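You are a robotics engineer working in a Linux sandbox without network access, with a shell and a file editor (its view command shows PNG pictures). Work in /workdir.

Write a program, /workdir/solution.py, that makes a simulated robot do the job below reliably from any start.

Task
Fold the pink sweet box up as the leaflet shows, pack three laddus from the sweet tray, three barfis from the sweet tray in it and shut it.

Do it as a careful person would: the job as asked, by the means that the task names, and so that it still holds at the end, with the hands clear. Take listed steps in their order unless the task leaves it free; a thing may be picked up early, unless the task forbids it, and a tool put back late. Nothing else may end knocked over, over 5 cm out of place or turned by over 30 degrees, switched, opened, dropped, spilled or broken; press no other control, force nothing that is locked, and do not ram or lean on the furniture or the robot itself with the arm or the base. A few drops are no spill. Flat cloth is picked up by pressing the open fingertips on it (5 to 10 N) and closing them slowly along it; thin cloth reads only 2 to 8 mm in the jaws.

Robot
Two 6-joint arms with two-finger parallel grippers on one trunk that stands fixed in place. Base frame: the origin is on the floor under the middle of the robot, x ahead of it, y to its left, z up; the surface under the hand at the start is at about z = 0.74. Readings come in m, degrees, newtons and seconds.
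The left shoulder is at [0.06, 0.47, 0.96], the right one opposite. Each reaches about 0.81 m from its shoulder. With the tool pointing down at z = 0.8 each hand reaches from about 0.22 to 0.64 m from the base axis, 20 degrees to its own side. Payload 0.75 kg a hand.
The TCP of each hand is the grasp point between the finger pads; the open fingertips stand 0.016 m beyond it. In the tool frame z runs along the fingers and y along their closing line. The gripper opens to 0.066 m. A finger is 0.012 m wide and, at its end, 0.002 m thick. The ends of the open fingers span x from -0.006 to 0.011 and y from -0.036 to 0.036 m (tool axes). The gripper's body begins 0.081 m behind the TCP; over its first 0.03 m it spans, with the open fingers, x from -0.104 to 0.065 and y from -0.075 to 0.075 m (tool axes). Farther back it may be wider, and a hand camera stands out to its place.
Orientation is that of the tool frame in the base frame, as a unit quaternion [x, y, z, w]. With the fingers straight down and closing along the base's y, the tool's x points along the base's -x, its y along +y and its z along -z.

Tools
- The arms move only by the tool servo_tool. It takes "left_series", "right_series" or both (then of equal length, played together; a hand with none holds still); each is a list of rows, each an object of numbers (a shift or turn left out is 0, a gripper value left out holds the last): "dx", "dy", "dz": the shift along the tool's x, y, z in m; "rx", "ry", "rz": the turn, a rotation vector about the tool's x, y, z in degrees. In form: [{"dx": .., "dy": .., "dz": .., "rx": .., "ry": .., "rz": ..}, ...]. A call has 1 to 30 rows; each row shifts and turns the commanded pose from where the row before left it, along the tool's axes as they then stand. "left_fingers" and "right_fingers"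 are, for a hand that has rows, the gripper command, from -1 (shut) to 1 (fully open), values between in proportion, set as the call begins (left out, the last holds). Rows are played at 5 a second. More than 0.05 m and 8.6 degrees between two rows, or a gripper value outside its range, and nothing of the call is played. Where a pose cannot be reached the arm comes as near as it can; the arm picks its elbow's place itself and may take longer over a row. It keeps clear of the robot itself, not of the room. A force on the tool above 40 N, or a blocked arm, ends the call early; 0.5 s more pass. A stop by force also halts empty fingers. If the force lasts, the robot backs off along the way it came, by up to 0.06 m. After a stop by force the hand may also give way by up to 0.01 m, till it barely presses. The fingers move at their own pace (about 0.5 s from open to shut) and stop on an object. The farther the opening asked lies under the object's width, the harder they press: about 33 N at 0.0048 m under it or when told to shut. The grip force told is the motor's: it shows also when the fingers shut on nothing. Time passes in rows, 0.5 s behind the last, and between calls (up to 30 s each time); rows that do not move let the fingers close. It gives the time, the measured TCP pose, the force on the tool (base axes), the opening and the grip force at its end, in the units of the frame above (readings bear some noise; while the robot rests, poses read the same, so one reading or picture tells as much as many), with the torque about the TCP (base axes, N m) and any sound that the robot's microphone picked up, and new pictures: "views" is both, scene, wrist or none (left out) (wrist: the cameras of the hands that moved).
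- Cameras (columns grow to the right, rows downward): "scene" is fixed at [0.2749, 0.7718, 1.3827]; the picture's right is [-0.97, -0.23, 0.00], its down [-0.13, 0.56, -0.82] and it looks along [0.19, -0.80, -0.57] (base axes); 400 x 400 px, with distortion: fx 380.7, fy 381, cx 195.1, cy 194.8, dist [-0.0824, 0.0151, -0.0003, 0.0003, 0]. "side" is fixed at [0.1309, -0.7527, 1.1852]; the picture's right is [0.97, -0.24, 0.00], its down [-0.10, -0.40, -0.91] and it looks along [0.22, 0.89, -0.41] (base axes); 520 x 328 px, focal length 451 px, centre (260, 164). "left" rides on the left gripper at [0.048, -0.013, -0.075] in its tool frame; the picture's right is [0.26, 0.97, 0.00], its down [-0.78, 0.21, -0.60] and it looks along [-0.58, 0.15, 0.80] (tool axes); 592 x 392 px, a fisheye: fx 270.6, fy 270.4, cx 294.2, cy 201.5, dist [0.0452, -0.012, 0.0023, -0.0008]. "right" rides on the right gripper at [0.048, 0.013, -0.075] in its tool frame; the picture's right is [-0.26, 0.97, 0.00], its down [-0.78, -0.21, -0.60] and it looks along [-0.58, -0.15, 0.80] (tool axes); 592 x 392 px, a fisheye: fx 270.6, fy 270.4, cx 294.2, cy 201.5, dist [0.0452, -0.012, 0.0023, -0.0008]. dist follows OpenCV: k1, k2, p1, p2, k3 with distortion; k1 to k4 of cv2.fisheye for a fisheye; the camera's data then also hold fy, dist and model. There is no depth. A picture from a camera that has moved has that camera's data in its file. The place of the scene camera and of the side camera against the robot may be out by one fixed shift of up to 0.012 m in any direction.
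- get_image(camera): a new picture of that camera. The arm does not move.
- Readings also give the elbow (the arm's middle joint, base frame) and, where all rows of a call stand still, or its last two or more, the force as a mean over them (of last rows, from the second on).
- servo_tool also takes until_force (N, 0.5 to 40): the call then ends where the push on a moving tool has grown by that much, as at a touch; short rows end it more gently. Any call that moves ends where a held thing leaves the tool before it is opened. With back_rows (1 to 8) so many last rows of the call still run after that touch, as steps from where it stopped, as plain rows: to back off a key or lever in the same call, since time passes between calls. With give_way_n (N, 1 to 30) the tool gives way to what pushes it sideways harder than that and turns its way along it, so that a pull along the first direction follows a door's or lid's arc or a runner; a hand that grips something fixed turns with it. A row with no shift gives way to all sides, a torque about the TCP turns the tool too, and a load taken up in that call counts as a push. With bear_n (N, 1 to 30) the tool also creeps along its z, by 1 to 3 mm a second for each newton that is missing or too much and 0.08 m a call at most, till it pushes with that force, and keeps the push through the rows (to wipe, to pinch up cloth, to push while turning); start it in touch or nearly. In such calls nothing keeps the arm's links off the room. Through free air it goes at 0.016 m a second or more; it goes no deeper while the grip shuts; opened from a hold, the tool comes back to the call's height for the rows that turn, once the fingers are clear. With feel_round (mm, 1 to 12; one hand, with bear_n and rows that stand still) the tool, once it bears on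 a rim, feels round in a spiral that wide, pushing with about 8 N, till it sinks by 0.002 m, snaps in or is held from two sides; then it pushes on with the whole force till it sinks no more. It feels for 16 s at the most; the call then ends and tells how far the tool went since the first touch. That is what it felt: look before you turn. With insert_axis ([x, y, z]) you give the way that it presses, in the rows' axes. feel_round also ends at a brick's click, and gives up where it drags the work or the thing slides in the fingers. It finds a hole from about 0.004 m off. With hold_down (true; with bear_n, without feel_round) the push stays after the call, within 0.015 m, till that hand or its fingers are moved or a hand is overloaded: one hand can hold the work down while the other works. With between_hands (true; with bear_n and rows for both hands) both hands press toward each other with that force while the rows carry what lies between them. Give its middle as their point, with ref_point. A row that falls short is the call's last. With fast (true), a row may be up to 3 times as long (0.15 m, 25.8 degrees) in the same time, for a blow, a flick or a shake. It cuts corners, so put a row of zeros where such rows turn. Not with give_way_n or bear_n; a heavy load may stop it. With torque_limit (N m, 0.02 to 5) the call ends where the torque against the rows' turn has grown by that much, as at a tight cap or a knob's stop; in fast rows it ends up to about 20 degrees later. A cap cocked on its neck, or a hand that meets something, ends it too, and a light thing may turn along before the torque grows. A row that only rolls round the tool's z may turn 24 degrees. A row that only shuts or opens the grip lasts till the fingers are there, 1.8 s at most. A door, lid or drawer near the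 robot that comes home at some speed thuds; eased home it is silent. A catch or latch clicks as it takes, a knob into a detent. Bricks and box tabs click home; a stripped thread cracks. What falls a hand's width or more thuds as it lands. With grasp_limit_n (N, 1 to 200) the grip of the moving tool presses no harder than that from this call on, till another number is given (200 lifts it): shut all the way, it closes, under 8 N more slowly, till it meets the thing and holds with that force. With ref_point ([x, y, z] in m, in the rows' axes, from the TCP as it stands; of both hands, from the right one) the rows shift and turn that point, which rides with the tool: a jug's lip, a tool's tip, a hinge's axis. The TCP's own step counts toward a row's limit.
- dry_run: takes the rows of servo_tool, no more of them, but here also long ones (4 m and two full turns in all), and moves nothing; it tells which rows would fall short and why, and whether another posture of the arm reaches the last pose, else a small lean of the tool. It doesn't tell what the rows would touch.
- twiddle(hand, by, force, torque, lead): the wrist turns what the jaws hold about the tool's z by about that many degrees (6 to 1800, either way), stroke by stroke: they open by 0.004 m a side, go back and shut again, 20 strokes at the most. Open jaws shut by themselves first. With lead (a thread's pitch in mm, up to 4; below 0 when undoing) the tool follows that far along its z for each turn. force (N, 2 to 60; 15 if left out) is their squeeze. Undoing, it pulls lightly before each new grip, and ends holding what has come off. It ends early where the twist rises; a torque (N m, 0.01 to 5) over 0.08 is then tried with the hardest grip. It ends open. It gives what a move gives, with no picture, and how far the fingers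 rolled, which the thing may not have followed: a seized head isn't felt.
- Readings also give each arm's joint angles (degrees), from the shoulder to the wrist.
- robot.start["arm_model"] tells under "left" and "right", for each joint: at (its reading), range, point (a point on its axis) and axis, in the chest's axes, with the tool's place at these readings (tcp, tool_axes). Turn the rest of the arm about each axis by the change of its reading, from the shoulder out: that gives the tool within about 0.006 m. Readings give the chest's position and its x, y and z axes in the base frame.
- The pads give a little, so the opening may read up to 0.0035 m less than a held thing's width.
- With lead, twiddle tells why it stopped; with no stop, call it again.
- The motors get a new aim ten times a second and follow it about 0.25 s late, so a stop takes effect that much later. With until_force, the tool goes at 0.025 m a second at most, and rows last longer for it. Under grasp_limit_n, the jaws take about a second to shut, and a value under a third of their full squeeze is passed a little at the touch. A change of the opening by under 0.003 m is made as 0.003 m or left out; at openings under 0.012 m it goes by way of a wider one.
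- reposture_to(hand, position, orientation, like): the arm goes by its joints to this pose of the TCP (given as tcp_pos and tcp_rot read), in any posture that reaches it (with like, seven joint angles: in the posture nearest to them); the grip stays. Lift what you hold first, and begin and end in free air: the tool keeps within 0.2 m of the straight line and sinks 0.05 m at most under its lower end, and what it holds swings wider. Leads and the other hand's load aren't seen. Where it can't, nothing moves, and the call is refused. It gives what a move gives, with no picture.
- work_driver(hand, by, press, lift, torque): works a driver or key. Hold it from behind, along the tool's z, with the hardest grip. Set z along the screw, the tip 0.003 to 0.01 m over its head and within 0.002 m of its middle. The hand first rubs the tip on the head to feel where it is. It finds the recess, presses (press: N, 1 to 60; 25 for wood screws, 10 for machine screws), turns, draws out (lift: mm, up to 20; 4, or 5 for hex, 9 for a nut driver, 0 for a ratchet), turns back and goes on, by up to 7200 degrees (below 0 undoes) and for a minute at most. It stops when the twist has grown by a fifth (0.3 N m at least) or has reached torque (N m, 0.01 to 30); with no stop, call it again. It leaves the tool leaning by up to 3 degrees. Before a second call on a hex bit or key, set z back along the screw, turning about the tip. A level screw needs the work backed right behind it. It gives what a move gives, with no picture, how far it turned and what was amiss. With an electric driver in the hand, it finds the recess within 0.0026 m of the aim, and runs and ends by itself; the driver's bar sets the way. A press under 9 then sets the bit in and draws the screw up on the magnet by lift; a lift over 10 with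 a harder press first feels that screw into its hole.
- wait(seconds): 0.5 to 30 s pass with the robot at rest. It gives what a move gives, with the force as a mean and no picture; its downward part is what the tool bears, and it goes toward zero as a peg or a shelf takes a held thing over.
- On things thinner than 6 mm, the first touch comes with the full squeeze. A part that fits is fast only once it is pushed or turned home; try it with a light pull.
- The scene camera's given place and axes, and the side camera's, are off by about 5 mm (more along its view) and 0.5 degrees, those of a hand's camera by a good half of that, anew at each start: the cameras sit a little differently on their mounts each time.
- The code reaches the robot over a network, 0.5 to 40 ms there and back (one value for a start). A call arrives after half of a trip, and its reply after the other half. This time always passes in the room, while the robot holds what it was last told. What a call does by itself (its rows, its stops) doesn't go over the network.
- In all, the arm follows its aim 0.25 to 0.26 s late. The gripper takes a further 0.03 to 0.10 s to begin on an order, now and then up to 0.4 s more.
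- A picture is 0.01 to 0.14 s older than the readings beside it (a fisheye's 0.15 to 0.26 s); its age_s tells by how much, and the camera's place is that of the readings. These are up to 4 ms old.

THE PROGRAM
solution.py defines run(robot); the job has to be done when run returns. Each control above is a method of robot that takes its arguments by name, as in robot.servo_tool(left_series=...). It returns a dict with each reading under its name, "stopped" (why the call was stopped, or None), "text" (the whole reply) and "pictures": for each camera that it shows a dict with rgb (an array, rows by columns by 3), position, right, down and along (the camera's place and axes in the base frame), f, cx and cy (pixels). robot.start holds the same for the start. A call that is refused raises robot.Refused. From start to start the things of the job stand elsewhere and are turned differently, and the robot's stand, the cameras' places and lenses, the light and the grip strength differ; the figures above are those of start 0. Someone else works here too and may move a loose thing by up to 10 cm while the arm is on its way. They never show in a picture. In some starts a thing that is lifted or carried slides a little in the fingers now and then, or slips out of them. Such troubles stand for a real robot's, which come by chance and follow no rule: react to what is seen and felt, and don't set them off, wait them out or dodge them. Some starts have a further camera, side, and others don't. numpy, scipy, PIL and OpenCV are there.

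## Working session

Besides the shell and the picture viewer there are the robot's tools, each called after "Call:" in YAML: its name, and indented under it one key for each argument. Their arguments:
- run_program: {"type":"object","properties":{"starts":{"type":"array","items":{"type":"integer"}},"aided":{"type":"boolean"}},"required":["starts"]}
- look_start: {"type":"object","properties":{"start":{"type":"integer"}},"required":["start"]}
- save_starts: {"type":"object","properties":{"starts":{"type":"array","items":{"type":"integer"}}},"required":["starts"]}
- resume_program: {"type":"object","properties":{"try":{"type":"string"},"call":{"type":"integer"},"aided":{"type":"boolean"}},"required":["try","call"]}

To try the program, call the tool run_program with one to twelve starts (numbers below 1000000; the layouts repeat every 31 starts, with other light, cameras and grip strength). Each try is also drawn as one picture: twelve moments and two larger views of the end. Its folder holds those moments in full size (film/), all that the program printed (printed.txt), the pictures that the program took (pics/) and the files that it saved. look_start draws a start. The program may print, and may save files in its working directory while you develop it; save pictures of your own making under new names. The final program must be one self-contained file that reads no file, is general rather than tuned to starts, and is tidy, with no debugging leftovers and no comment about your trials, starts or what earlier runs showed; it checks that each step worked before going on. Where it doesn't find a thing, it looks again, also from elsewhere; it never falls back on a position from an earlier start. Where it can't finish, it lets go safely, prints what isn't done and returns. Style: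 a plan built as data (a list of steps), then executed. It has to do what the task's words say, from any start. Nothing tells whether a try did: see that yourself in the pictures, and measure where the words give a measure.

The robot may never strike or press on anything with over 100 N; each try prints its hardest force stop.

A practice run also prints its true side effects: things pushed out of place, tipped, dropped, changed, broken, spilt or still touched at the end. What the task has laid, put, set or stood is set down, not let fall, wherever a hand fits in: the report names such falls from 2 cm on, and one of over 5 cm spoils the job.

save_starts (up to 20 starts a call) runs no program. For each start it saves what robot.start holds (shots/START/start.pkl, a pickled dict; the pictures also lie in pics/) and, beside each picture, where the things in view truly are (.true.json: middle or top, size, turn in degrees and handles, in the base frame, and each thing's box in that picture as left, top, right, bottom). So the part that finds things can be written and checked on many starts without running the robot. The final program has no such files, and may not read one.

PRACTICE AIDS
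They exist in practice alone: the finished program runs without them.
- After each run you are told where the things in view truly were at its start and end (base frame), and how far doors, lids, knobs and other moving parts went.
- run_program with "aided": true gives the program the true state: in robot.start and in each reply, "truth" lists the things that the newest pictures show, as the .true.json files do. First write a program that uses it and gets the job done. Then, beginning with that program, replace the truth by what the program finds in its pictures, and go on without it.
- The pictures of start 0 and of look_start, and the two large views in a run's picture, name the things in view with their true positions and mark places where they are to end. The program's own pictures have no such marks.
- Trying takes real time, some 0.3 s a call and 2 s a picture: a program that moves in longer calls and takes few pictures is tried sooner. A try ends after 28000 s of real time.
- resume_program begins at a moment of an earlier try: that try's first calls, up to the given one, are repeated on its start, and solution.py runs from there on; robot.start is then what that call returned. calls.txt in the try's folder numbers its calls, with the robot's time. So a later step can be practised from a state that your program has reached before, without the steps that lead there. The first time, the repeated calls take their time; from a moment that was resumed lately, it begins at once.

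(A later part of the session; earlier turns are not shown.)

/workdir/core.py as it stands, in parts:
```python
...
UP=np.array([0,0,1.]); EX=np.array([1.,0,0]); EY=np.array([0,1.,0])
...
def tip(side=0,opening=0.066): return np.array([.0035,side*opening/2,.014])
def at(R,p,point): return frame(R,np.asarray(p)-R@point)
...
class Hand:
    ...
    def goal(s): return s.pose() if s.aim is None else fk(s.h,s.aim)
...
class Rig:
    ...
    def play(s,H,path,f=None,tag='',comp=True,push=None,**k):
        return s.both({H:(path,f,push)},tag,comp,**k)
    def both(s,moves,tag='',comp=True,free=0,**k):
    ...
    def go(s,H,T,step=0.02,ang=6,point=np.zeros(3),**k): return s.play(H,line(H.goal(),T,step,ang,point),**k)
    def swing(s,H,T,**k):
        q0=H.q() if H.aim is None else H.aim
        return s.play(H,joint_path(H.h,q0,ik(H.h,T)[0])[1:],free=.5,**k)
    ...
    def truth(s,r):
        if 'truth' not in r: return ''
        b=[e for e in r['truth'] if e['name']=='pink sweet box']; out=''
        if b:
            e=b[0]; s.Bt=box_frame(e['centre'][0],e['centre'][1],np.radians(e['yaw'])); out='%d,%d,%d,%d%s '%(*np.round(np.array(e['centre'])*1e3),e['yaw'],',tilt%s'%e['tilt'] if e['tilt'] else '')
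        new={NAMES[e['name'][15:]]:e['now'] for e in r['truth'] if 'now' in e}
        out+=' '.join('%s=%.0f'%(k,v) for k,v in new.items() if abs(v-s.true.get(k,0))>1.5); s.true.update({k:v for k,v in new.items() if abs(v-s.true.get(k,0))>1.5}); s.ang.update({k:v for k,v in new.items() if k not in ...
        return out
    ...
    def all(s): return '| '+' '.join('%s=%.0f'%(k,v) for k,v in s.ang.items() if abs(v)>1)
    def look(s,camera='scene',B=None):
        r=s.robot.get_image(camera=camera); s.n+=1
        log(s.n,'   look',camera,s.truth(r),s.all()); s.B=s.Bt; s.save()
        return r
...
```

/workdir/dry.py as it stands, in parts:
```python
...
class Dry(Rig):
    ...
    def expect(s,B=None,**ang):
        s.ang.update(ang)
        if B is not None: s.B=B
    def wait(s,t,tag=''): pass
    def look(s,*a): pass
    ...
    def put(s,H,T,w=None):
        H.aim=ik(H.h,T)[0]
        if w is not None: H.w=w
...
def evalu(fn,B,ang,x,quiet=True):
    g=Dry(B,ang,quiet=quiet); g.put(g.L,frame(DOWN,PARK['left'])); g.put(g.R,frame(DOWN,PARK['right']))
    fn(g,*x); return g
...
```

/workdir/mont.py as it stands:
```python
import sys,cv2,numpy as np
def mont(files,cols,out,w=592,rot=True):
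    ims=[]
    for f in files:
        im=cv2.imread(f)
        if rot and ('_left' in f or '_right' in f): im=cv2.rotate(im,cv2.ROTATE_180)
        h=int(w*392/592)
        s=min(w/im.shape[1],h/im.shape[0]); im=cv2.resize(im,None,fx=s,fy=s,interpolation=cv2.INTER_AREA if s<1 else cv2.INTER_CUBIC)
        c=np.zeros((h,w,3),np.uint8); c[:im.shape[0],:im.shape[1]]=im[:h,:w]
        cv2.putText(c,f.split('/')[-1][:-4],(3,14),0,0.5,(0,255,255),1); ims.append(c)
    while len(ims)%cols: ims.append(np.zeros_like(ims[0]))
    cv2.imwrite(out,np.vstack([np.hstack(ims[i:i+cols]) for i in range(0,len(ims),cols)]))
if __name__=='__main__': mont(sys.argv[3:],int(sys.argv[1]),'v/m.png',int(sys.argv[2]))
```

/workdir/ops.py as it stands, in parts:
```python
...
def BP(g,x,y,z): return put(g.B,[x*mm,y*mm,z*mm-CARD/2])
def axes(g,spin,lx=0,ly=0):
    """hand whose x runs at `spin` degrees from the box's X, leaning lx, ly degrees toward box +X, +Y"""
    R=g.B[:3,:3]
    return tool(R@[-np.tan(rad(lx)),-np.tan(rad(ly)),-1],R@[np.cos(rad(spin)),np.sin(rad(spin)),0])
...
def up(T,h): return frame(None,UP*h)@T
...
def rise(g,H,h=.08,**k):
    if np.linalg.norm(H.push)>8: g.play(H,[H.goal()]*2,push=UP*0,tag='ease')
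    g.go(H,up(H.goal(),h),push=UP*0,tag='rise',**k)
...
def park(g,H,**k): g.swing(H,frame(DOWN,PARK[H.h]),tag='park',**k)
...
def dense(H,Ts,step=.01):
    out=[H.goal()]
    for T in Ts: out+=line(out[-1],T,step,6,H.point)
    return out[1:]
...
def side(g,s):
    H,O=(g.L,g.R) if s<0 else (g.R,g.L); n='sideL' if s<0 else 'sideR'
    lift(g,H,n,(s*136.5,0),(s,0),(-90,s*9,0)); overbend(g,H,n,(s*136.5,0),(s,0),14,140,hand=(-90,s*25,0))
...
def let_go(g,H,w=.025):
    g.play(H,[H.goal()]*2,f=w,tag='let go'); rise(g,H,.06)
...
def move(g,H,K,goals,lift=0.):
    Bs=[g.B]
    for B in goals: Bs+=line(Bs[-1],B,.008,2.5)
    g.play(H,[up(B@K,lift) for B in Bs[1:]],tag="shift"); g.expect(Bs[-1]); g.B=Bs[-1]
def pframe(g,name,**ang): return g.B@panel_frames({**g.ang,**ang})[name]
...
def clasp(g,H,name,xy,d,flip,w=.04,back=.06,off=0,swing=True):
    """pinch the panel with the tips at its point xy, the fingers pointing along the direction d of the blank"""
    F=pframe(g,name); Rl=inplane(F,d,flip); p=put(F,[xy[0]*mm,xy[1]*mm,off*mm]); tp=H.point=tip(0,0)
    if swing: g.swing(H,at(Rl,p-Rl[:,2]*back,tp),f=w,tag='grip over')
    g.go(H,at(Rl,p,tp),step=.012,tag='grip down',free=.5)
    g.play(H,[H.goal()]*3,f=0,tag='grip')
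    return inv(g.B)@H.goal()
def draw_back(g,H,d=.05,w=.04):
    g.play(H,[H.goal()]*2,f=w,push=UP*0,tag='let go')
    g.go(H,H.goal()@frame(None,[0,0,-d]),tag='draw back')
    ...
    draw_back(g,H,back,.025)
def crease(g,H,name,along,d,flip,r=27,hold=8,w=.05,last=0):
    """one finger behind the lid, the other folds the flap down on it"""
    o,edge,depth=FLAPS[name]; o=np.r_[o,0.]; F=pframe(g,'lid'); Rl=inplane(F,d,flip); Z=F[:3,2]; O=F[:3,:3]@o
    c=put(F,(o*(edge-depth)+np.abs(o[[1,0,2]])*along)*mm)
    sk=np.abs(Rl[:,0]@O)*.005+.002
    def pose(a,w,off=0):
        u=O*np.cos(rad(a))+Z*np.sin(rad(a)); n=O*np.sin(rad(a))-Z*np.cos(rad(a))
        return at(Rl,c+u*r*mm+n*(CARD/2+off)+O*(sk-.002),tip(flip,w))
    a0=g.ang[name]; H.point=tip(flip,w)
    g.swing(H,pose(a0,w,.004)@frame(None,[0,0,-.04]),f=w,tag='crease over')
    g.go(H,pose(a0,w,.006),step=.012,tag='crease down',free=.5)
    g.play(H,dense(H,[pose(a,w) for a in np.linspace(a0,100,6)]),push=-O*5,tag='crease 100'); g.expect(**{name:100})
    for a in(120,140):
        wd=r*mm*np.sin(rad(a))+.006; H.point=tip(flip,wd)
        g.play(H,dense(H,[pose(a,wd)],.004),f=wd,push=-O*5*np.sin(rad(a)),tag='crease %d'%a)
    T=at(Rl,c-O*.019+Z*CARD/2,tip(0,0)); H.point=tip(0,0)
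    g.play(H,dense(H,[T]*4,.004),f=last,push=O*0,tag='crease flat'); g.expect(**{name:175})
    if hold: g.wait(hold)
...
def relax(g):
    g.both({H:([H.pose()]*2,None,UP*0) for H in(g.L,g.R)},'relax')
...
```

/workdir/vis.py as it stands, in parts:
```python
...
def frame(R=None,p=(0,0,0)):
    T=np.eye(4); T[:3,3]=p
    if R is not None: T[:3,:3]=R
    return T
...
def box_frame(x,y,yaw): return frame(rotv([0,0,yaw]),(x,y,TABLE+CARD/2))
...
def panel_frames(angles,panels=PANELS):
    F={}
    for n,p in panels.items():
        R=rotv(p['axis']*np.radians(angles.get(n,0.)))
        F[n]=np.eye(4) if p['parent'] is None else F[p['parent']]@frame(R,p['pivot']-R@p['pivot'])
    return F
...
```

Call:
resume_program:
  try: "042_start0"
  call: 168
  aided: true

```text
start 0: the program ran to its end; ended at 521 s after 70 calls; force stops 0; side effects: none; picture: runs/045_start0/film.png
truly, at the start (base frame, m): pink sweet box middle [0.381, 0.105, 0.741], turned -58.0 degrees; laddu middle [0.314, -0.228, 0.76], turned -97.0 degrees; pink sweet box inside top [0.383, 0.106, 0.743], turned -58.0 degrees; laddu middle [0.464, -0.22, 0.76], turned -177.0 degrees; laddu middle [0.389, -0.224, 0.76], turned -137.0 degrees; barfi middle [0.46, -0.144, 0.754], turned 89.0 degrees; barfi middle [0.385, -0.148, 0.754], turned 94.0 degrees; barfi middle [0.31, -0.152, 0.754], turned 99.0 degrees; sweet tray middle [0.387, -0.186, 0.747], turned 93.0 degrees; pink sweet box front wall middle [0.304, 0.056, 0.741], turned to -0.0 degrees (shut 90.0, open 0.0); pink sweet box wall top middle [0.282, 0.043, 0.741], turned to -0.0 degrees (shut 90.0, open 0.0); pink sweet box inner wall middle [0.26, 0.029, 0.741], turned to 0.0 degrees (shut 90.0, open 0.0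); pink sweet box left front ear middle [0.241, 0.152, 0.741], turned to -0.0 degrees (shut 90.0, open 0.0); pink sweet box left side middle [0.321, 0.202, 0.741], turned to 0.0 degrees (shut 90.0, open 0.0); pink sweet box right front ear middle [0.362, -0.041, 0.741], turned to -0.0 degrees (shut 90.0, open 0.0); pink sweet box right side middle [0.442, 0.008, 0.741], turned to 0.0 degrees (shut 90.0, open 0.0)
truly, at the end (base frame, m): pink sweet box middle [0.318, 0.085, 0.741], turned -85.0 degrees; laddu middle [0.314, -0.228, 0.76], turned -97.0 degrees; pink sweet box inside top [0.32, 0.085, 0.743], turned -85.0 degrees; laddu middle [0.464, -0.22, 0.76], turned -177.0 degrees; laddu middle [0.389, -0.224, 0.76], turned -137.0 degrees; barfi middle [0.46, -0.144, 0.754], turned 89.0 degrees; barfi middle [0.385, -0.148, 0.754], turned 94.0 degrees; barfi middle [0.31, -0.152, 0.754], turned 99.0 degrees; pink sweet box left lid wing middle [0.413, 0.176, 0.837], turned to 103.6 degrees (shut 90.0, open 0.0); sweet tray middle [0.387, -0.186, 0.747], turned 93.0 degrees; pink sweet box left side middle [0.311, 0.176, 0.764], turned to 88.6 degrees (shut 90.0, open 0.0); pink sweet box left back ear middle [0.381, 0.157, 0.765], turned to 83.7 degrees (shut 90.0, open 0.0); pink sweet box lid flap middle [0.443, 0.095, 0.912], turned to 23.7 degrees (shut 90.0, open 0.0); pink sweet box left front ear middle [0.247, 0.142, 0.765], turned to 89.6 degrees (shut 90.0, open 0.0); pink sweet box right lid wing middle [0.427, 0.01, 0.837], turned to 103.5 degrees (shut 90.0, open 0.0); pink sweet box right side middle [0.326, -0.007, 0.764], turned to 88.6 degrees (shut 90.0, open 0.0)
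truly, parts that move: pink sweet box front wall turns from 90 (shut) to 0 (open) degrees: -0 at the start, -0 to -0 on the way, -0 at the end; pink sweet box wall top turns from 90 (shut) to 0 (open) degrees: -0 at the start, -0 to 77.7 on the way, 77.7 at the end; pink sweet box inner wall turns from 90 (shut) to 0 (open) degrees: 0 at the start, 0 to 0 on the way, 0 at the end; pink sweet box left front ear turns from 90 (shut) to 0 (open) degrees: -0 at the start, -0 to 89.6 on the way, 89.6 at the end; pink sweet box left side turns from 90 (shut) to 0 (open) degrees: 0 at the start, 0 to 88.7 on the way, 88.6 at the end; pink sweet box right front ear turns from 90 (shut) to 0 (open) degrees: -0 at the start, -0 to -0 on the way, -0 at the end; pink sweet box right side turns from 90 (shut) to 0 (open) degrees: 0 at the start, 0 to 88.7 on the way, 88.6 at the end; pink sweet box left lid wing turns from 90 (shut) to 0 (open) degrees: 0.1 at the start, 0.1 to 172 on the way, 103.6 at the end
```

```bash
cd /workdir; ./lg 110 | tail -n +18
```

```text
185 r grip over e0.5,0.8,0.4|0.5 F-2,-3,-0 o34.8 0.1 308,89,-87  
187 r grip e4.0,-0.0,1.2|0.8 F-0,-1,2 o1.9 32.6 307,90,-88  
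188 r bend e2.0,-0.3,1.4|0.6 F-2,-3,-1 o1.9 32.9 305,91,-89 wingR=46 
189 r bend e2.4,-1.2,0.8|0.6 F-3,-5,0 o1.9 33.0 306,92,-89 wingR=94 lid=45 tuck=41 
190 wait 5 306,91,-88 
191 r bend back e3.7,0.4,0.7|0.7 F4,4,0 o1.9 33.3 305,91,-88 wingR=56 back=38 
192 r let go e3.6,0.3,0.7|0.6 F-0,-0,-1 o24.8 0.0 305,91,-88 wingR=54 
193 r draw back e2.6,0.6,-0.6|0.3 F3,4,-1 o24.8 0.1 305,90,-88  
   lid at [-1.2  3.6  1.4]
194 r crease over e0.3,0.8,1.4|0.6 F0,0,-0 o50.0 0.0 305,90,-88  
196 r crease 100 e2.7,-1.7,-0.6|0.6 F-2,-6,1 o49.6 0.1 304,94,-89 wingR=100 
197 r crease 120 e5.2,-4.1,-1.5|0.6 F4,-2,-3 o29.6 0.0 307,96,-88 wingR=110 
198 r crease 140 e4.7,-4.9,-1.0|0.8 F-2,-7,0 o23.7 0.4 309,96,-88 wingR=123 
199 r crease flat e4.7,-4.3,-1.4|0.3 F-0,-3,2 o3.3 33.1 307,100,-89 wingR=172 
200 wait 8 307,99,-89,tilt1 
201 l relax e-0.3,0.1,-0.0|0.6 F1,1,2 o1.9 29.5 r relax e-0.4,-0.0,0.1|0.4 F-3,-4,2 o3.3 32.5 307,99,-89,tilt1
   lid at [-1.   2.5 -0.9]
202 l let go e-0.7,-0.2,-0.0|0.6 F-0,-0,0 o40.0 0.1 311,103,-91  
203 l draw back e-2.6,0.5,-3.1|0.6 F2,-1,-2 o40.0 0.1 311,104,-91  
   lid at [-0.3  2.8  2.6]
204 l grip over e-1.6,1.3,-3.7|0.2 F1,-0,-1 o35.2 0.0 312,105,-91  
206 l grip e-0.1,3.2,-2.1|0.2 F0,2,2 o1.9 32.5 308,103,-90 wingL=3 
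207 l bend e0.2,0.5,-1.7|0.6 F2,-1,-2 o1.9 33.1 310,103,-90 wingL=49 
208 l bend e-0.5,-1.0,-0.8|1.2 F-2,2,-1 o1.9 32.9 310,104,-90 wingL=96 
209 wait 5 310,104,-90 
210 l bend back e1.2,0.7,-1.1|0.4 F2,-1,-4 o1.9 33.0 311,105,-91 wingL=58 
211 l let go e0.4,-0.6,0.3|0.9 F3,-1,-1 o24.8 0.0 311,105,-91 wingL=55 
212 l draw back e1.0,0.8,-0.5|0.3 F4,-1,-1 o24.8 0.0 311,106,-91  
   lid at [-0.3  3.1  4.5]
213 l crease over e-0.2,-1.3,0.9|0.9 F-1,-0,2 o50.0 0.0 311,106,-91  
215 l crease 100 e0.5,-1.8,1.3|0.3 F-2,4,1 o49.6 0.1 310,103,-90 wingL=103 
216 l crease 120 e3.9,3.6,0.4|1.0 F3,4,-3 o30.3 2.5 314,101,-90 wingL=106 
217 l crease 140 e5.4,6.5,0.1|1.2 F-1,6,1 o24.1 3.1 315,97,-90 wingL=113 
218 l crease flat e5.2,5.6,-0.7|0.8 F-2,4,2 o3.0 32.7 312,92,-87,tilt1 wingL=172 
219 wait 8 312,92,743,-88,tilt2 lid=47
220 l relax e0.6,-0.3,-0.3|0.2 F-3,2,3 o3.0 33.1 r relax e-0.1,-0.4,-0.0|0.6 F-0,-2,0 o3.3 33.2 313,92,744,-88
   lid at [-0.4  2.1 -6. ]
221 r let go e0.1,-0.1,0.8|0.4 F-3,-2,0 o59.6 0.0 317,87,744,-85,tilt2 wingR=104 
222 r draw back e-0.6,0.9,-0.6|0.3 F2,2,-2 o59.6 0.2 317,86,744,-85,tilt2  
   lid at [-0.3  1.5 -2.7]
223 r crease over e-1.5,0.4,-1.6|0.1 F-2,-3,-0 o49.6 0.1 322,82,744,-83,tilt2 tuck=42 
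225 r crease 100 e-2.4,-1.0,-8.6|1.1 F-2,-4,0 o49.6 0.1 322,82,744,-83,tilt2  
226 r crease 120 e3.4,-3.7,-7.9|0.8 F6,4,0 o30.0 0.4 319,84,745,-84,tilt3 lid=49 
227 r crease 140 e2.2,-2.4,-2.6|0.3 F-1,-3,1 o23.7 0.0 318,85,745,-85,tilt3  
228 r crease flat e2.2,-2.4,0.0|0.2 F-2,-2,-3 o1.9 33.3 313,91,745,-88,tilt2 tuck=9 back=37 
229 wait 8 315,90,744,-88,tilt2 
230 l relax e-0.1,0.1,-0.2|0.6 F-2,1,2 o2.6 32.9 r relax e0.5,0.1,-0.3|0.7 F1,-0,1 o1.9 33.2 316,89,744,-87,ti
231 r let go e0.2,-0.1,-0.3|0.3 F-4,-3,-0 o59.9 0.1 318,85,744,-85,tilt2 tuck=24 
232 r draw back e-0.4,1.6,-2.1|0.2 F4,4,-0 o59.9 0.1 319,85,744,-85,tilt2  
233 l let go e-0.2,-1.0,-0.3|0.5 F-1,1,1 o59.9 0.2 318,85,-85 wingL=104 lid=42 
234 l draw back e-0.3,-1.9,-0.8|0.3 F3,-1,-2 o59.9 0.1 318,85,-85  
237    look scene 318,85,-85  | front=90 top=78 inner=101 back=42 lid=42 tuck=105 sideL=89 fearL=90 bearL=84 w
238    look side 318,85,-85  | front=90 top=78 inner=101 back=42 lid=42 tuck=105 sideL=89 fearL=90 bearL=84 wi
```

```bash
cd /workdir; python3 - <<'E'
s=open('ops.py').read()
s=s.replace("a0=g.ang[name]; H.point=tip(flip,w)","a0=g.ang[name]-15; H.point=tip(flip,w)")
s+='''SITE_P=box_frame(.33,.05,rad(-15))
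def turn(g,site):
    L=g.L; K=clasp(g,L,'front',(0,-90),90,1,off=3.4,w=.04); move(g,L,K,[site]); let_go(g,L,.035)
def backstop(g,H,spin=90,ly=-32,w=.06):
    Rl=axes(g,spin,0,ly); H.point=tp=tip(0,0)+[.005*np.sign(Rl[:,0]@g.B[:3,1]),0,0]
    g.swing(H,at(Rl,BP(g,0,-90,70),tp),f=w,tag='stop over')
    g.play(H,dense(H,[at(Rl,BP(g,0,-80,22),tp),at(Rl,BP(g,0,-71,22),tp)]),tag='stop',free=.5)
def shut(g,H,spin=-90,s=105,w=.05,F=14):
    sg=np.sign(axes(g,spin)[:,0]@g.B[:3,1]); H.point=tp=tip(0,0)-[.004*sg,0,0]
    def pose(b,l,off=0):
        return at(axes(g,spin,0,np.interp(b+l,[84,180],[55,10])),put(pframe(g,'lid',back=b,lid=l),[0,.114+s*mm,-CARD/2-off]),tp)
    nrm=lambda b,l:pframe(g,'lid',back=b,lid=l)[:3,2]
    b,l=g.ang['back'],g.ang['lid']
    g.swing(H,up(pose(b,l,.04),.03),f=w,tag='shut over'); g.play(H,dense(H,[pose(b,l,.008)]),tag='shut near',free=.5)
    for S in(np.linspace((b,l),(70,42),5),np.linspace((75,42),(90,42),3),np.linspace((90,48),(90,60),3),np.linspace((90,64),(90,72),3),np.linspace((90,75),(90,81),3),np.linspace((90,84),(90,90),3)):
        g.play(H,dense(H,[pose(*x) for x in S]),push=nrm(*S[-1])*3,tag='shut %d'%S[-1].sum()); g.expect(back=S[-1][0],lid=S[-1][1])
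    g.look('side')
    g.play(H,[H.goal()]*3,push=-UP*F,tag='press'); g.wait(5); g.look('side')
    g.play(H,dense(H,[pose(90,l,.002) for l in(85,80,70,60)]),push=UP*0,tag='release'); g.look('side'); rise(g,H)
'''
open('ops.py','w').write(s)
E
cat > body.py <<'E'
from ops import *
def f(g):
    L,R=g.L,g.R
    g.ang['tuck']=42
    crease(g,R,'tuck',25,235,-1); relax(g); draw_back(g,R,.06,.06); g.expect(tuck=105); draw_back(g,L,.07,.06); park(g,R); g.look('side')
    f2(g)
def f2(g):
    L,R=g.L,g.R
    turn(g,SITE_P); g.look('side'); backstop(g,R); shut(g,L); rise(g,R); park(g,L); park(g,R); g.look('scene'); g.look('side')
E
cat > d5.py <<'E'
from dry import *
from body import *
A=dict(sideL=89,sideR=89,fearL=90,fearR=90,bearL=81,bearR=81,front=90,top=90,inner=90,back=42,lid=42,tuck=105,wingL=105,wingR=105)
evalu(f2,box_frame(.315,.088,rad(-88)),A,[],quiet=False)
E
python3 d5.py; ./go 045_start0 222
```

```text
   r stop over {'arms': 1}
   r stop {'q5': 7, 'arms': 1}
   l shut over {'arms': 2, 'box': 1}
   l shut 171 {'arms': 19}
   l shut 180 {'arms': 6}
   l press {'arms': 6}
   l release {'arms': 6}
   r rise {'q5': 9}
```

```bash
cd /workdir; sed -i 's/turn(g,SITE_P); g.look/turn(g,SITE_P); rise(g,L,.1); park(g,L); g.look/' body.py; sed -i 's/\[84,180\],\[55,10\]/[84,180],[55,22]/; s/spin=90,ly=-32/spin=90,ly=-30/' ops.py; python3 d5.py
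```

```text
   r stop {'q5': 8}
   l shut 180 {'arms': 18}
   l press {'arms': 18}
```

Call:
resume_program:
  try: "045_start0"
  call: 222
  aided: true

```text
start 0: the program ran to its end; ended at 575 s after 45 calls; force stops 0; side effects: none; picture: runs/046_start0/film.png
truly, at the start (base frame, m): pink sweet box middle [0.381, 0.105, 0.741], turned -58.0 degrees; laddu middle [0.314, -0.228, 0.76], turned -97.0 degrees; pink sweet box inside top [0.383, 0.106, 0.743], turned -58.0 degrees; laddu middle [0.464, -0.22, 0.76], turned -177.0 degrees; laddu middle [0.389, -0.224, 0.76], turned -137.0 degrees; barfi middle [0.46, -0.144, 0.754], turned 89.0 degrees; barfi middle [0.385, -0.148, 0.754], turned 94.0 degrees; barfi middle [0.31, -0.152, 0.754], turned 99.0 degrees; sweet tray middle [0.387, -0.186, 0.747], turned 93.0 degrees; pink sweet box front wall middle [0.304, 0.056, 0.741], turned to -0.0 degrees (shut 90.0, open 0.0); pink sweet box wall top middle [0.282, 0.043, 0.741], turned to -0.0 degrees (shut 90.0, open 0.0); pink sweet box inner wall middle [0.26, 0.029, 0.741], turned to 0.0 degrees (shut 90.0, open 0.0); pink sweet box left front ear middle [0.241, 0.152, 0.741], turned to -0.0 degrees (shut 90.0, open 0.0); pink sweet box left side middle [0.321, 0.202, 0.741], turned to 0.0 degrees (shut 90.0, open 0.0); pink sweet box right front ear middle [0.362, -0.041, 0.741], turned to -0.0 degrees (shut 90.0, open 0.0); pink sweet box right side middle [0.442, 0.008, 0.741], turned to 0.0 degrees (shut 90.0, open 0.0)
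truly, at the end (base frame, m): pink sweet box middle [0.339, 0.055, 0.741], turned -13.0 degrees; laddu middle [0.314, -0.228, 0.76], turned -97.0 degrees; pink sweet box inside top [0.339, 0.057, 0.743], turned -13.0 degrees; laddu middle [0.464, -0.22, 0.76], turned -177.0 degrees; laddu middle [0.389, -0.224, 0.76], turned -137.0 degrees; barfi middle [0.46, -0.144, 0.754], turned 89.0 degrees; barfi middle [0.385, -0.148, 0.754], turned 94.0 degrees; barfi middle [0.31, -0.152, 0.754], turned 99.0 degrees; sweet tray middle [0.387, -0.186, 0.747], turned 93.0 degrees; pink sweet box lid middle [0.357, 0.135, 0.838], turned to 55.8 degrees (shut 90.0, open 0.0); pink sweet box left lid wing middle [0.273, 0.138, 0.836], turned to 103.4 degrees (shut 90.0, open 0.0); pink sweet box lid flap middle [0.35, 0.102, 0.894], turned to 91.8 degrees (shut 90.0, open 0.0); pink sweet box wall top middle [0.324, -0.009, 0.787], turned to 77.9 degrees (shut 90.0, open 0.0); pink sweet box left back ear middle [0.29, 0.136, 0.764], turned to 86.5 degrees (shut 90.0, open 0.0); pink sweet box back wall middle [0.358, 0.137, 0.759], turned to 49.3 degrees (shut 90.0, open 0.0); pink sweet box front wall middle [0.323, -0.012, 0.764], turned to 89.5 degrees (shut 90.0, open 0.0)
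truly, parts that move: pink sweet box front wall turns from 90 (shut) to 0 (open) degrees: -0 at the start, -0 to 89.6 on the way, 89.5 at the end; pink sweet box wall top turns from 90 (shut) to 0 (open) degrees: -0 at the start, -0 to 78.2 on the way, 77.9 at the end; pink sweet box inner wall turns from 90 (shut) to 0 (open) degrees: 0 at the start, 0 to 102.3 on the way, 100.9 at the end; pink sweet box left front ear turns from 90 (shut) to 0 (open) degrees: -0 at the start, -0 to 89.6 on the way, 89.6 at the end; pink sweet box left side turns from 90 (shut) to 0 (open) degrees: 0 at the start, 0 to 89.7 on the way, 89.7 at the end; pink sweet box right front ear turns from 90 (shut) to 0 (open) degrees: -0 at the start, -0 to 89.6 on the way, 89.6 at the end; pink sweet box right side turns from 90 (shut) to 0 (open) degrees: 0 at the start, 0 to 89.7 on the way, 89.7 at the end; pink sweet box left lid wing turns from 90 (shut) to 0 (open) degrees: 0.1 at the start, 0.1 to 172 on the way, 103.4 at the end
```

```bash
cd /workdir; ./lg 140
```

```text
resumed 222 486.1 486.1 [ 0.3 -0.1  0.3  0.   0.2 -0.2]
223 r crease over e-0.4,0.3,1.0|0.5 F-5,-4,-1 o49.6 0.0 318,85,744,-85,tilt2 wingL=172 tuck=42 lid=48 back=37 wingR=104 
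225 r crease 100 e5.0,-2.6,-7.0|0.4 F4,1,3 o49.6 0.1 319,84,747,-84,tilt4 tuck=105 lid=52 
226 r crease 120 e7.0,-1.8,0.4|0.6 F4,4,4 o30.0 1.2 322,83,749,-83,tilt6 tuck=106 lid=54 
227 r crease 140 e7.4,-1.8,4.6|0.8 F-2,-4,5 o24.4 1.7 321,84,751,-83,tilt8 tuck=115 lid=56 
228 r crease flat e6.7,-0.3,6.0|1.2 F3,0,5 o5.6 32.9 319,91,751,-86,tilt8 tuck=156 
229 wait 8 319,91,751,-86,tilt8 
230 l relax e1.2,1.0,-0.1|0.9 F-2,3,3 o2.6 33.0 r relax e1.5,1.2,0.4|0.4 F1,-1,2 o5.6 33.2 321,91,750,-86,tilt7  
231 r let go e1.8,1.5,1.7|0.5 F-1,-2,1 o60.3 0.1 322,89,750,-84,tilt7 tuck=105 
232 r draw back e-0.1,3.0,-2.8|0.4 F4,4,0 o60.3 0.1 322,88,750,-84,tilt7 tuck=94 
233 l let go e1.1,0.1,-1.0|0.2 F-1,1,1 o59.9 0.1 321,88,-84 wingL=104 lid=42 
234 l draw back e0.1,-2.0,-1.3|0.4 F2,-0,-3 o59.9 0.0 321,88,-84  
236    look side 321,88,-84  | front=90 top=78 inner=101 back=42 lid=42 tuck=105 sideL=89 fearL=90 bearL=84 wingL=175 sideR=89 fearR=90 bear
237 l grip over e-0.6,0.4,-0.3|0.9 F1,-0,-2 o40.0 0.0 321,80,-87  
239 l grip e0.5,1.6,-0.9|0.4 F-0,1,3 o8.5 32.5 325,84,-84  
240 l shift e-1.0,-1.7,1.6|0.2 F-2,3,0 o8.1 32.8 340,47,744,-14  
241 l let go e-0.4,-1.6,2.4|0.3 F-2,4,1 o35.2 0.0 340,47,-14  
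245    look side 340,47,-14  | front=90 top=78 inner=101 back=42 lid=42 tuck=105 sideL=89 fearL=90 bearL=84 wingL=175 sideR=89 fearR=90 bear
246 r stop over e1.0,2.2,-1.8|0.2 F1,1,-0 o60.3 0.0 340,47,-14  
247 r stop e0.6,0.1,-1.8|0.2 F-2,-2,1 o60.3 0.0 340,48,-14  
248 l shut over e-2.2,-0.9,-0.4|1.2 F-2,0,1 o50.3 0.0 340,49,-14  
249 l shut near e-1.2,-0.0,-0.3|0.7 F-1,1,0 o50.3 0.0 340,49,-14  
250 l shut 112 e-4.6,-4.3,1.6|0.6 F-1,2,0 o50.3 0.0 340,50,-14 lid=52 
251 l shut 132 e-3.4,-1.6,1.9|0.4 F-2,3,1 o50.3 0.1 340,50,744,-14,tilt2 lid=60 
252 l shut 150 e-2.4,-2.2,1.7|0.6 F-2,2,1 o50.3 0.1 341,50,-14 lid=68 
253 l shut 162 e-1.0,-2.6,2.6|0.6 F-2,2,1 o50.3 0.0 342,50,-14 lid=77 
254 l shut 171 e-0.5,-1.8,2.0|0.7 F-2,2,2 o50.3 0.3 342,50,-14 lid=85 
255 l shut 180 e0.3,-1.6,3.5|0.6 F-3,0,2 o50.3 0.7 342,50,-14 lid=92 
256    look side 342,50,-14  | front=90 top=78 inner=101 back=90 lid=90 tuck=105 sideL=89 fearL=90 bearL=84 wingL=175 sideR=89 fearR=90 bear
258 wait 5 341,53,-14 
259    look side 341,53,-14  | front=90 top=78 inner=101 back=90 lid=90 tuck=105 sideL=89 fearL=90 bearL=84 wingL=175 sideR=89 fearR=90 bear
260 l release e1.6,-0.5,2.0|0.7 F2,-3,-1 o50.3 0.1 340,57,-14 tuck=92 lid=67 
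261    look side 340,57,-14  | front=90 top=78 inner=101 back=90 lid=90 tuck=105 sideL=89 fearL=90 bearL=84 wingL=175 sideR=89 fearR=90 bear
266    look scene 339,55,-13  | front=90 top=78 inner=101 back=90 lid=90 tuck=105 sideL=90 fearL=90 bearL=86 wingL=175 sideR=90 fearR=90 bea
267    look side 339,55,-13  | front=90 top=78 inner=101 back=90 lid=90 tuck=105 sideL=90 fearL=90 bearL=86 wingL=175 sideR=90 fearR=90 bear
```

```bash
cd /workdir
python3 - <<'E'
import glob,cv2,numpy as np
fs=sorted(glob.glob('runs/046_start0/pics/*side.png'))[-5:-1]
ims=[cv2.resize(cv2.imread(f)[70:250,180:400],None,fx=3,fy=3,interpolation=cv2.INTER_CUBIC) for f in fs]
cv2.imwrite('v/m.png',np.vstack([np.hstack(ims[:2]),np.hstack(ims[2:])]))
E
```

```text
(no output)
```

View /workdir/v/m.png

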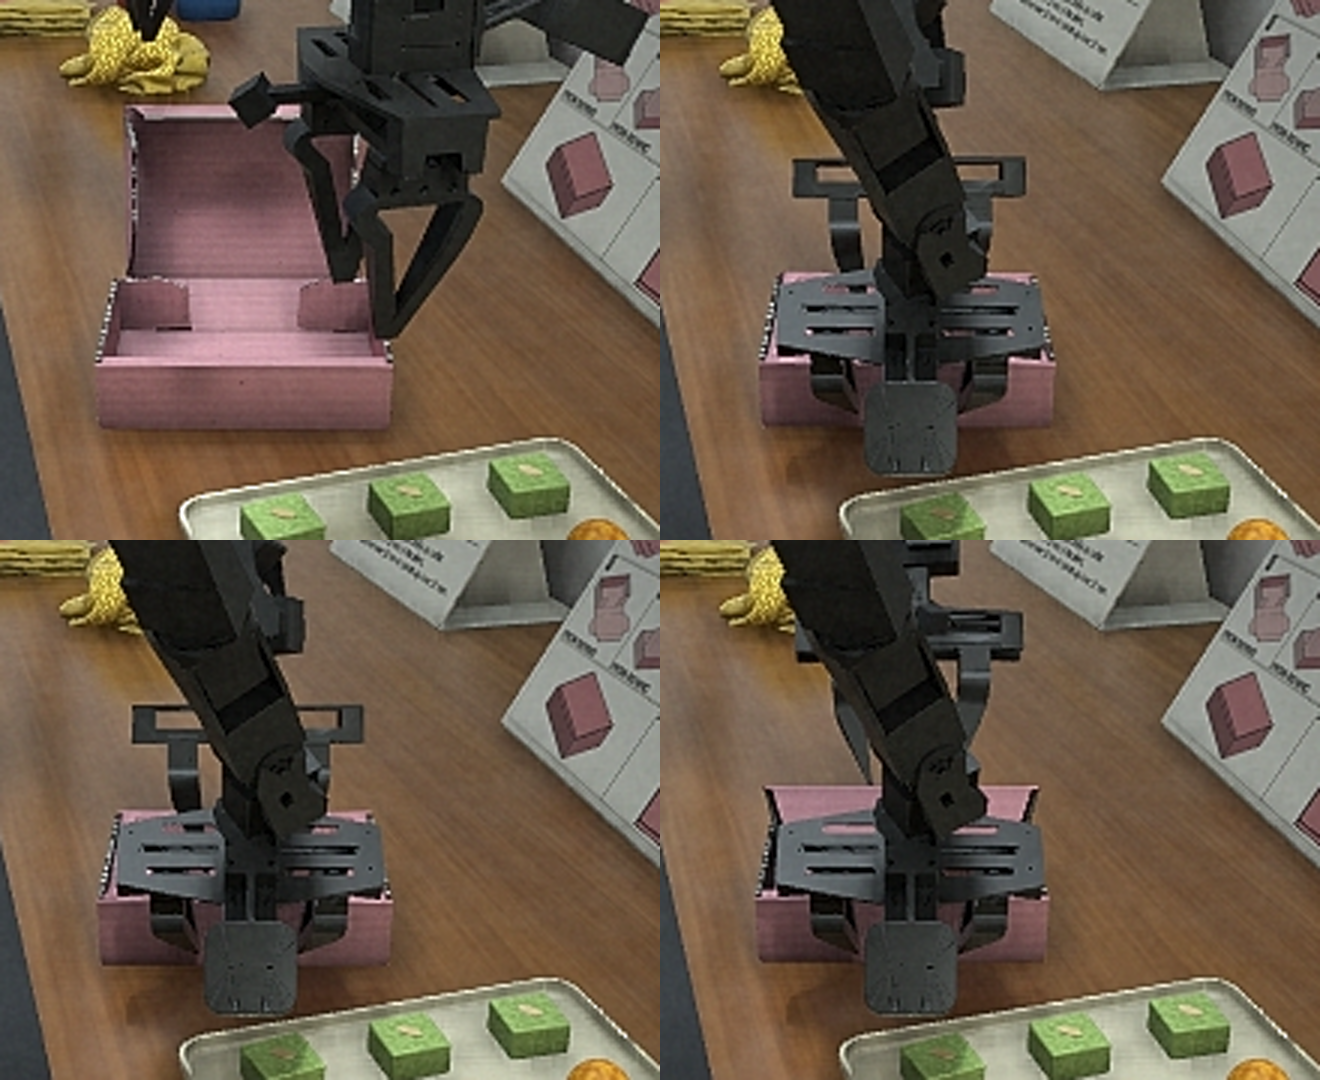

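```bash
cd /workdir
python3 - <<'E'
s=open('core.py').read()
s=s.replace("        out+=' '.join(","""        ld=[e for e in r['truth'] if e['name']=='pink sweet box lid']
        if ld and 'back' not in new and b and not b[0]['tilt']:
            p=put(inv(s.Bt),ld[0]['centre']); l=np.radians(new['lid']); new['back']=np.degrees(np.arctan2(p[2],p[1]-.069)-np.arctan2(.064*np.sin(l),.045+.064*np.cos(l)))
        s.seen=list(new)
        out+=' '.join(""",1)
s=s.replace("s.truth(r),s.all())","s.truth(r),s.seen)")
open('core.py','w').write(s)
E
cat > body.py <<'E'
from ops import *
def f(g):
    L,R=g.L,g.R; Y=g.B[:3,1]
    g.look('left'); g.look('right')
    for d in(.004,.004,.004):
        g.go(L,frame(None,-Y*d)@L.goal(),step=.002,push=-UP*8-Y*4,tag='fwd'); g.look('left')
    g.play(L,[L.goal()]*3,push=-UP*28-Y*3,tag='press'); g.wait(20); g.look('left'); g.look('right'); g.look('scene')
    g.play(L,[L.goal()]*3,push=UP*0,tag='ease2'); rise(g,L,.03); g.look('left'); g.look('scene')
E
./go 046_start0 255
```

```text
(no output)
```

Call:
resume_program:
  try: "046_start0"
  call: 255
  aided: true

```text
start 0: the program ran to its end; ended at 584 s after 17 calls; force stops 0; side effects: sweet box front is still touched; sweet box lid is still touched; picture: runs/047_start0/film.png
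truly, at the start (base frame, m): pink sweet box middle [0.381, 0.105, 0.741], turned -58.0 degrees; laddu middle [0.314, -0.228, 0.76], turned -97.0 degrees; pink sweet box inside top [0.383, 0.106, 0.743], turned -58.0 degrees; laddu middle [0.464, -0.22, 0.76], turned -177.0 degrees; laddu middle [0.389, -0.224, 0.76], turned -137.0 degrees; barfi middle [0.46, -0.144, 0.754], turned 89.0 degrees; barfi middle [0.385, -0.148, 0.754], turned 94.0 degrees; barfi middle [0.31, -0.152, 0.754], turned 99.0 degrees; sweet tray middle [0.387, -0.186, 0.747], turned 93.0 degrees; pink sweet box front wall middle [0.304, 0.056, 0.741], turned to -0.0 degrees (shut 90.0, open 0.0); pink sweet box wall top middle [0.282, 0.043, 0.741], turned to -0.0 degrees (shut 90.0, open 0.0); pink sweet box inner wall middle [0.26, 0.029, 0.741], turned to 0.0 degrees (shut 90.0, open 0.0); pink sweet box left front ear middle [0.241, 0.152, 0.741], turned to -0.0 degrees (shut 90.0, open 0.0); pink sweet box left side middle [0.321, 0.202, 0.741], turned to 0.0 degrees (shut 90.0, open 0.0); pink sweet box right front ear middle [0.362, -0.041, 0.741], turned to -0.0 degrees (shut 90.0, open 0.0); pink sweet box right side middle [0.442, 0.008, 0.741], turned to 0.0 degrees (shut 90.0, open 0.0)
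truly, at the end (base frame, m): pink sweet box middle [0.346, 0.05, 0.741], turned -14.0 degrees; laddu middle [0.314, -0.228, 0.76], turned -97.0 degrees; laddu middle [0.464, -0.22, 0.76], turned -177.0 degrees; laddu middle [0.389, -0.224, 0.76], turned -137.0 degrees; barfi middle [0.46, -0.144, 0.754], turned 89.0 degrees; barfi middle [0.385, -0.148, 0.754], turned 94.0 degrees; barfi middle [0.31, -0.152, 0.754], turned 99.0 degrees; pink sweet box front wall middle [0.329, -0.017, 0.764], turned to 89.5 degrees (shut 90.0, open 0.0); pink sweet box inner wall middle [0.331, -0.01, 0.766], turned to 100.9 degrees (shut 90.0, open 0.0); pink sweet box wall top middle [0.33, -0.014, 0.787], turned to 78.0 degrees (shut 90.0, open 0.0); pink sweet box lid flap middle [0.333, -0.004, 0.8], turned to 91.8 degrees (shut 90.0, open 0.0); pink sweet box lid middle [0.348, 0.06, 0.802], turned to 80.1 degrees (shut 90.0, open 0.0); pink sweet box left lid wing middle [0.266, 0.073, 0.787], turned to 103.4 degrees (shut 90.0, open 0.0); pink sweet box right lid wing middle [0.427, 0.034, 0.787], turned to 103.3 degrees (shut 90.0, open 0.0); pink sweet box left side middle [0.257, 0.072, 0.764], turned to 89.7 degrees (shut 90.0, open 0.0); pink sweet box right side middle [0.435, 0.028, 0.764], turned to 89.7 degrees (shut 90.0, open 0.0)
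truly, parts that move: pink sweet box front wall turns from 90 (shut) to 0 (open) degrees: -0 at the start, -0 to 89.6 on the way, 89.5 at the end; pink sweet box wall top turns from 90 (shut) to 0 (open) degrees: -0 at the start, -0 to 78.2 on the way, 78 at the end; pink sweet box inner wall turns from 90 (shut) to 0 (open) degrees: 0 at the start, 0 to 102.3 on the way, 100.9 at the end; pink sweet box left front ear turns from 90 (shut) to 0 (open) degrees: -0 at the start, -0 to -0 on the way, -0 at the end; pink sweet box left side turns from 90 (shut) to 0 (open) degrees: 0 at the start, 0 to 89.7 on the way, 89.7 at the end; pink sweet box right front ear turns from 90 (shut) to 0 (open) degrees: -0 at the start, -0 to -0 on the way, -0 at the end; pink sweet box right side turns from 90 (shut) to 0 (open) degrees: 0 at the start, 0 to 89.7 on the way, 89.7 at the end; pink sweet box left lid wing turns from 90 (shut) to 0 (open) degrees: 172 at the start, 103.4 to 172 on the way, 103.4 at the end
```

```bash
cd /workdir; cut -c1-200 $(./last)/log.txt; python3 mont.py 2 600 $(ls $(./last)/pics/*.png | tail -5 | head -4)
```

```text
resumed 255 556.6 556.6 [-0.1 -0.4  0.3 -0.1  0.2  0. ]
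256    look left 342,50,741,-14 tuck=93 lid=92 wingR=103 wingL=103 back=88 ['front', 'inner', 'top', 'tuck', 'lid', 'wingR', 'wingL', 'sideR', 'back']
257    look right 342,50,741,-14  ['front', 'inner', 'top', 'tuck', 'lid', 'wingR', 'wingL', 'sideR', 'back']
258 l fwd e-5.8,-3.2,-0.3|0.7 F-1,2,2 o50.3 0.4 342,50,742,-14 back=91 
259    look left 342,50,741,-14  ['front', 'inner', 'top', 'tuck', 'lid', 'wingL', 'wingR', 'sideL', 'back']
260 l fwd e-7.2,-4.4,-0.7|0.7 F-2,3,2 o50.3 0.1 342,50,741,-14  
261    look left 342,50,741,-14  ['front', 'inner', 'top', 'tuck', 'lid', 'wingL', 'wingR', 'sideL', 'back']
262 l fwd e-6.9,-3.6,-1.2|0.6 F-3,4,2 o50.3 0.1 342,50,741,-14  
263    look left 342,50,741,-14  ['front', 'inner', 'top', 'tuck', 'lid', 'wingL', 'wingR', 'sideL', 'back']
264 l press e-6.9,-2.6,-3.2|0.8 F0,-2,21 o50.3 0.4 341,51,741,-14 lid=93 
265 wait 20 341,51,741,-14 tuck=89 back=89
266    look left 341,51,741,-14  ['front', 'inner', 'top', 'tuck', 'lid', 'wingL', 'wingR', 'sideL', 'back']
267    look right 341,51,741,-14  ['front', 'inner', 'top', 'tuck', 'lid', 'wingL', 'wingR', 'sideL', 'back']
268    look scene 341,51,741,-14  ['front', 'inner', 'top', 'tuck', 'lid', 'wingL', 'wingR', 'sideL', 'back']
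269 l ease2 e1.1,-2.2,2.7|0.8 F0,0,-0 o50.3 0.2 346,50,741,-14  
270 l rise e1.4,-0.7,2.3|0.5 F1,-0,-1 o50.3 0.0 346,50,741,-14 tuck=92 lid=80 back=86 
271    look left 346,50,741,-14  ['front', 'inner', 'top', 'tuck', 'lid', 'wingL', 'wingR', 'sideL', 'back']
272    look scene 346,50,741,-14  ['front', 'inner', 'top', 'tuck', 'lid', 'wingL', 'wingR', 'sideL', 'back']
```

View /workdir/v/m.png

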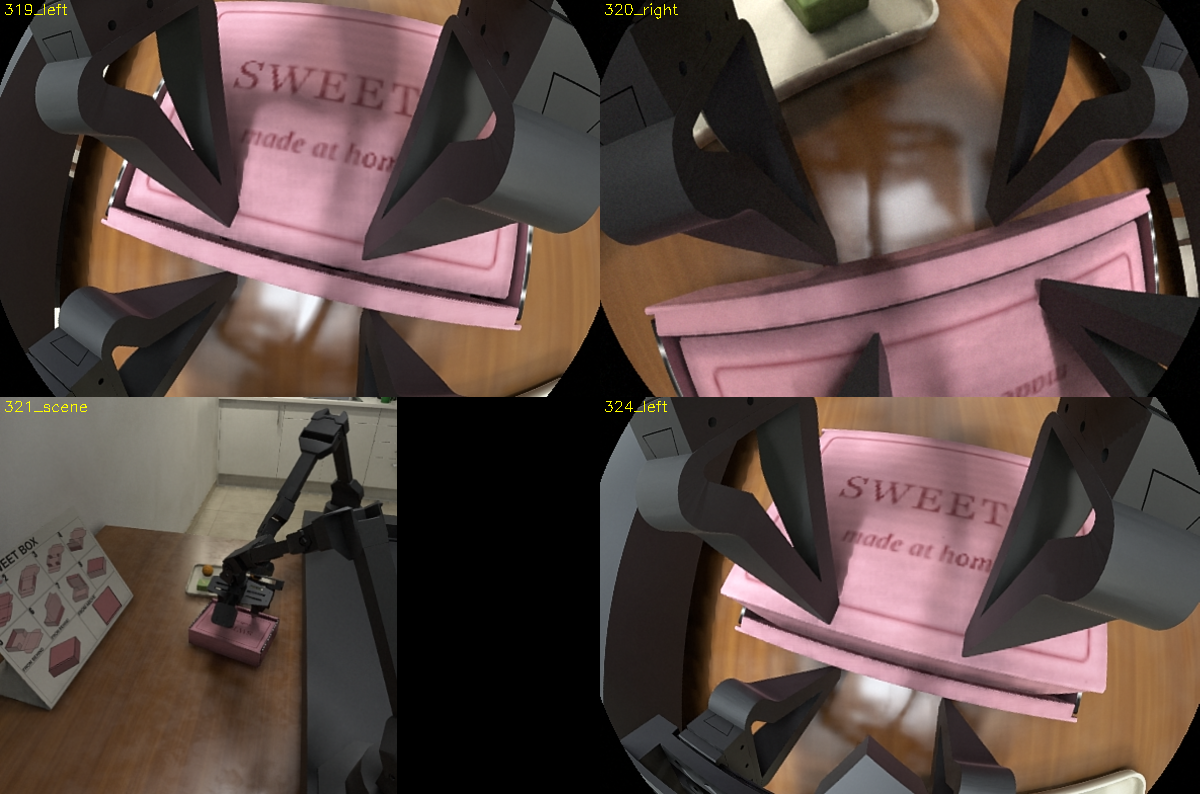

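```bash
cd /workdir
python3 - <<'E'
s=open('ops.py').read()
s=s.replace("def crease(g,H,name,along,d,flip,r=27,hold=8,w=.05,last=0):","def crease(g,H,name,along,d,flip,r=27,hold=8,w=.05,last=0,part=False):")
s=s.replace("    for a in(120,140):","    if part: g.play(H,dense(H,[pose(a,w,.004) for a in(85,70,55)]),push=O*0,tag='crease back'); return\n    for a in(120,140):")
s=s[:s.index('def shut(')].replace("SITE_P=box_frame(.33,.05,rad(-15))","SITE_P=box_frame(.33,.05,rad(5))")
s+='''def corner_pose(g,b,l,off=0,spin=0,s=55,w=.064):
    p=put(panel_frames(dict(back=b,lid=l))['lid'],[0,.114+s*mm,-CARD/2-.001-off])
    Rl=axes(g,spin,0,min(50,np.degrees(np.arccos(np.clip((.0704-p[1])/w,-1,1)))))
    tp=tip(-np.sign(Rl[:,1]@g.B[:3,1]),w); return at(Rl,put(g.B,p),tp),tp
def lower(g,H,spin=0,w=.064):
    pose=lambda *a:corner_pose(g,*a,spin=spin)[0]; b,l=g.ang['back'],g.ang['lid']; H.point=corner_pose(g,b,l,spin=spin)[1]
    nrm=lambda b,l:pframe(g,'lid',back=b,lid=l)[:3,2]
    g.swing(H,up(pose(b,l,.03),.04),f=w,tag='shut over'); g.play(H,dense(H,[pose(b,l,.008)]),tag='shut near',free=.5)
    for S in(np.linspace((b,l),(70,46),5),np.linspace((75,46),(88,62),6)):
        g.play(H,dense(H,[pose(*x) for x in S]),push=nrm(*S[-1])*4,tag='shut %d'%S[-1].sum()); g.expect(back=S[-1][0],lid=S[-1][1])
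def tuck_in(g,spin=0,r=22,top=110):
    L,R=g.L,g.R; Rl=axes(g,90,0,-33); R.point=tp=tip(0,0)+[.005,0,0]; Y=g.B[:3,1]
    def pose(l,t,off=0): return at(Rl,put(pframe(g,'tuck',back=88,lid=l,tuck=t),[0,.242+r*mm,-CARD/2-off]),tp)
    t0=g.ang['tuck']; l0=g.ang['lid']
    g.play(R,dense(R,[frame(None,-Y*.03)@R.goal(),frame(None,-Y*.03)@pose(l0,t0-10,.01),pose(l0,t0-10,.006)],.012),tag='tuck near',free=.5,f=.05,views='wrist')
    g.both({R:(dense(R,[pose(l0,t) for t in np.linspace(t0,top,7)]),None,Y*7),L:([L.goal()]*6,None,-Y*7-UP*1)},'tuck push',views='wrist')
    for Ls in(np.linspace(l0,74,4)[1:],np.linspace(74,81,3)[1:]):
        g.both({R:([pose(l,top) for l in Ls],None,None),L:([corner_pose(g,88,l,spin=spin)[0] for l in Ls],None,-Y*7-UP*3)},'tuck down',views='wrist'); g.expect(lid=Ls[-1],tuck=top)
    g.both({R:(dense(R,[frame(None,-Y*.025+UP*.01)@R.goal()]),None,Y*0),L:([L.goal()]*3,None,-UP*5)},'tuck off',views='wrist')
    g.play(L,[corner_pose(g,90,l,spin=spin)[0] for l in(83,86,88,90,90)],push=-UP*14,tag='home',views='wrist'); g.expect(lid=90,back=90,tuck=90)
    g.wait(5); rise(g,L,.06); g.look('right'); g.wait(20); g.look('right'); g.wait(30); g.look('right')
'''
open('ops.py','w').write(s)
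E
cat > body.py <<'E'
from ops import *
def f(g):
    L,R=g.L,g.R
    g.ang['tuck']=42
    crease(g,R,'tuck',25,235,-1,part=True); draw_back(g,R,.06,.06); g.expect(tuck=60); draw_back(g,L,.07,.06); park(g,R); g.look('side')
    f2(g)
def f2(g):
    L,R=g.L,g.R
    turn(g,SITE_P); rise(g,L,.1); park(g,L); g.look('side'); backstop(g,R); lower(g,L); tuck_in(g)
E
sed -i 's/tuck=105/tuck=60/' d5.py; python3 d5.py; ./go 045_start0 222
```

```text
   l shift {'box': 2}
   l shut near {'plat': 12}
   l shut 116 {'box': 13}
   l shut 150 {'plat': 12}
   rl tuck down {'q6': 5}
   rl tuck off {'q6': 5}
   l home {'jump': -314, 'q6': 1}
```

```bash
cd /workdir; sed -i 's/lower(g,L); tuck_in(g)/lower(g,L,180); tuck_in(g,180)/' body.py; python3 d5.py
```

```text
   l shift {'box': 2}
   l shut 116 {'box': 13}
```

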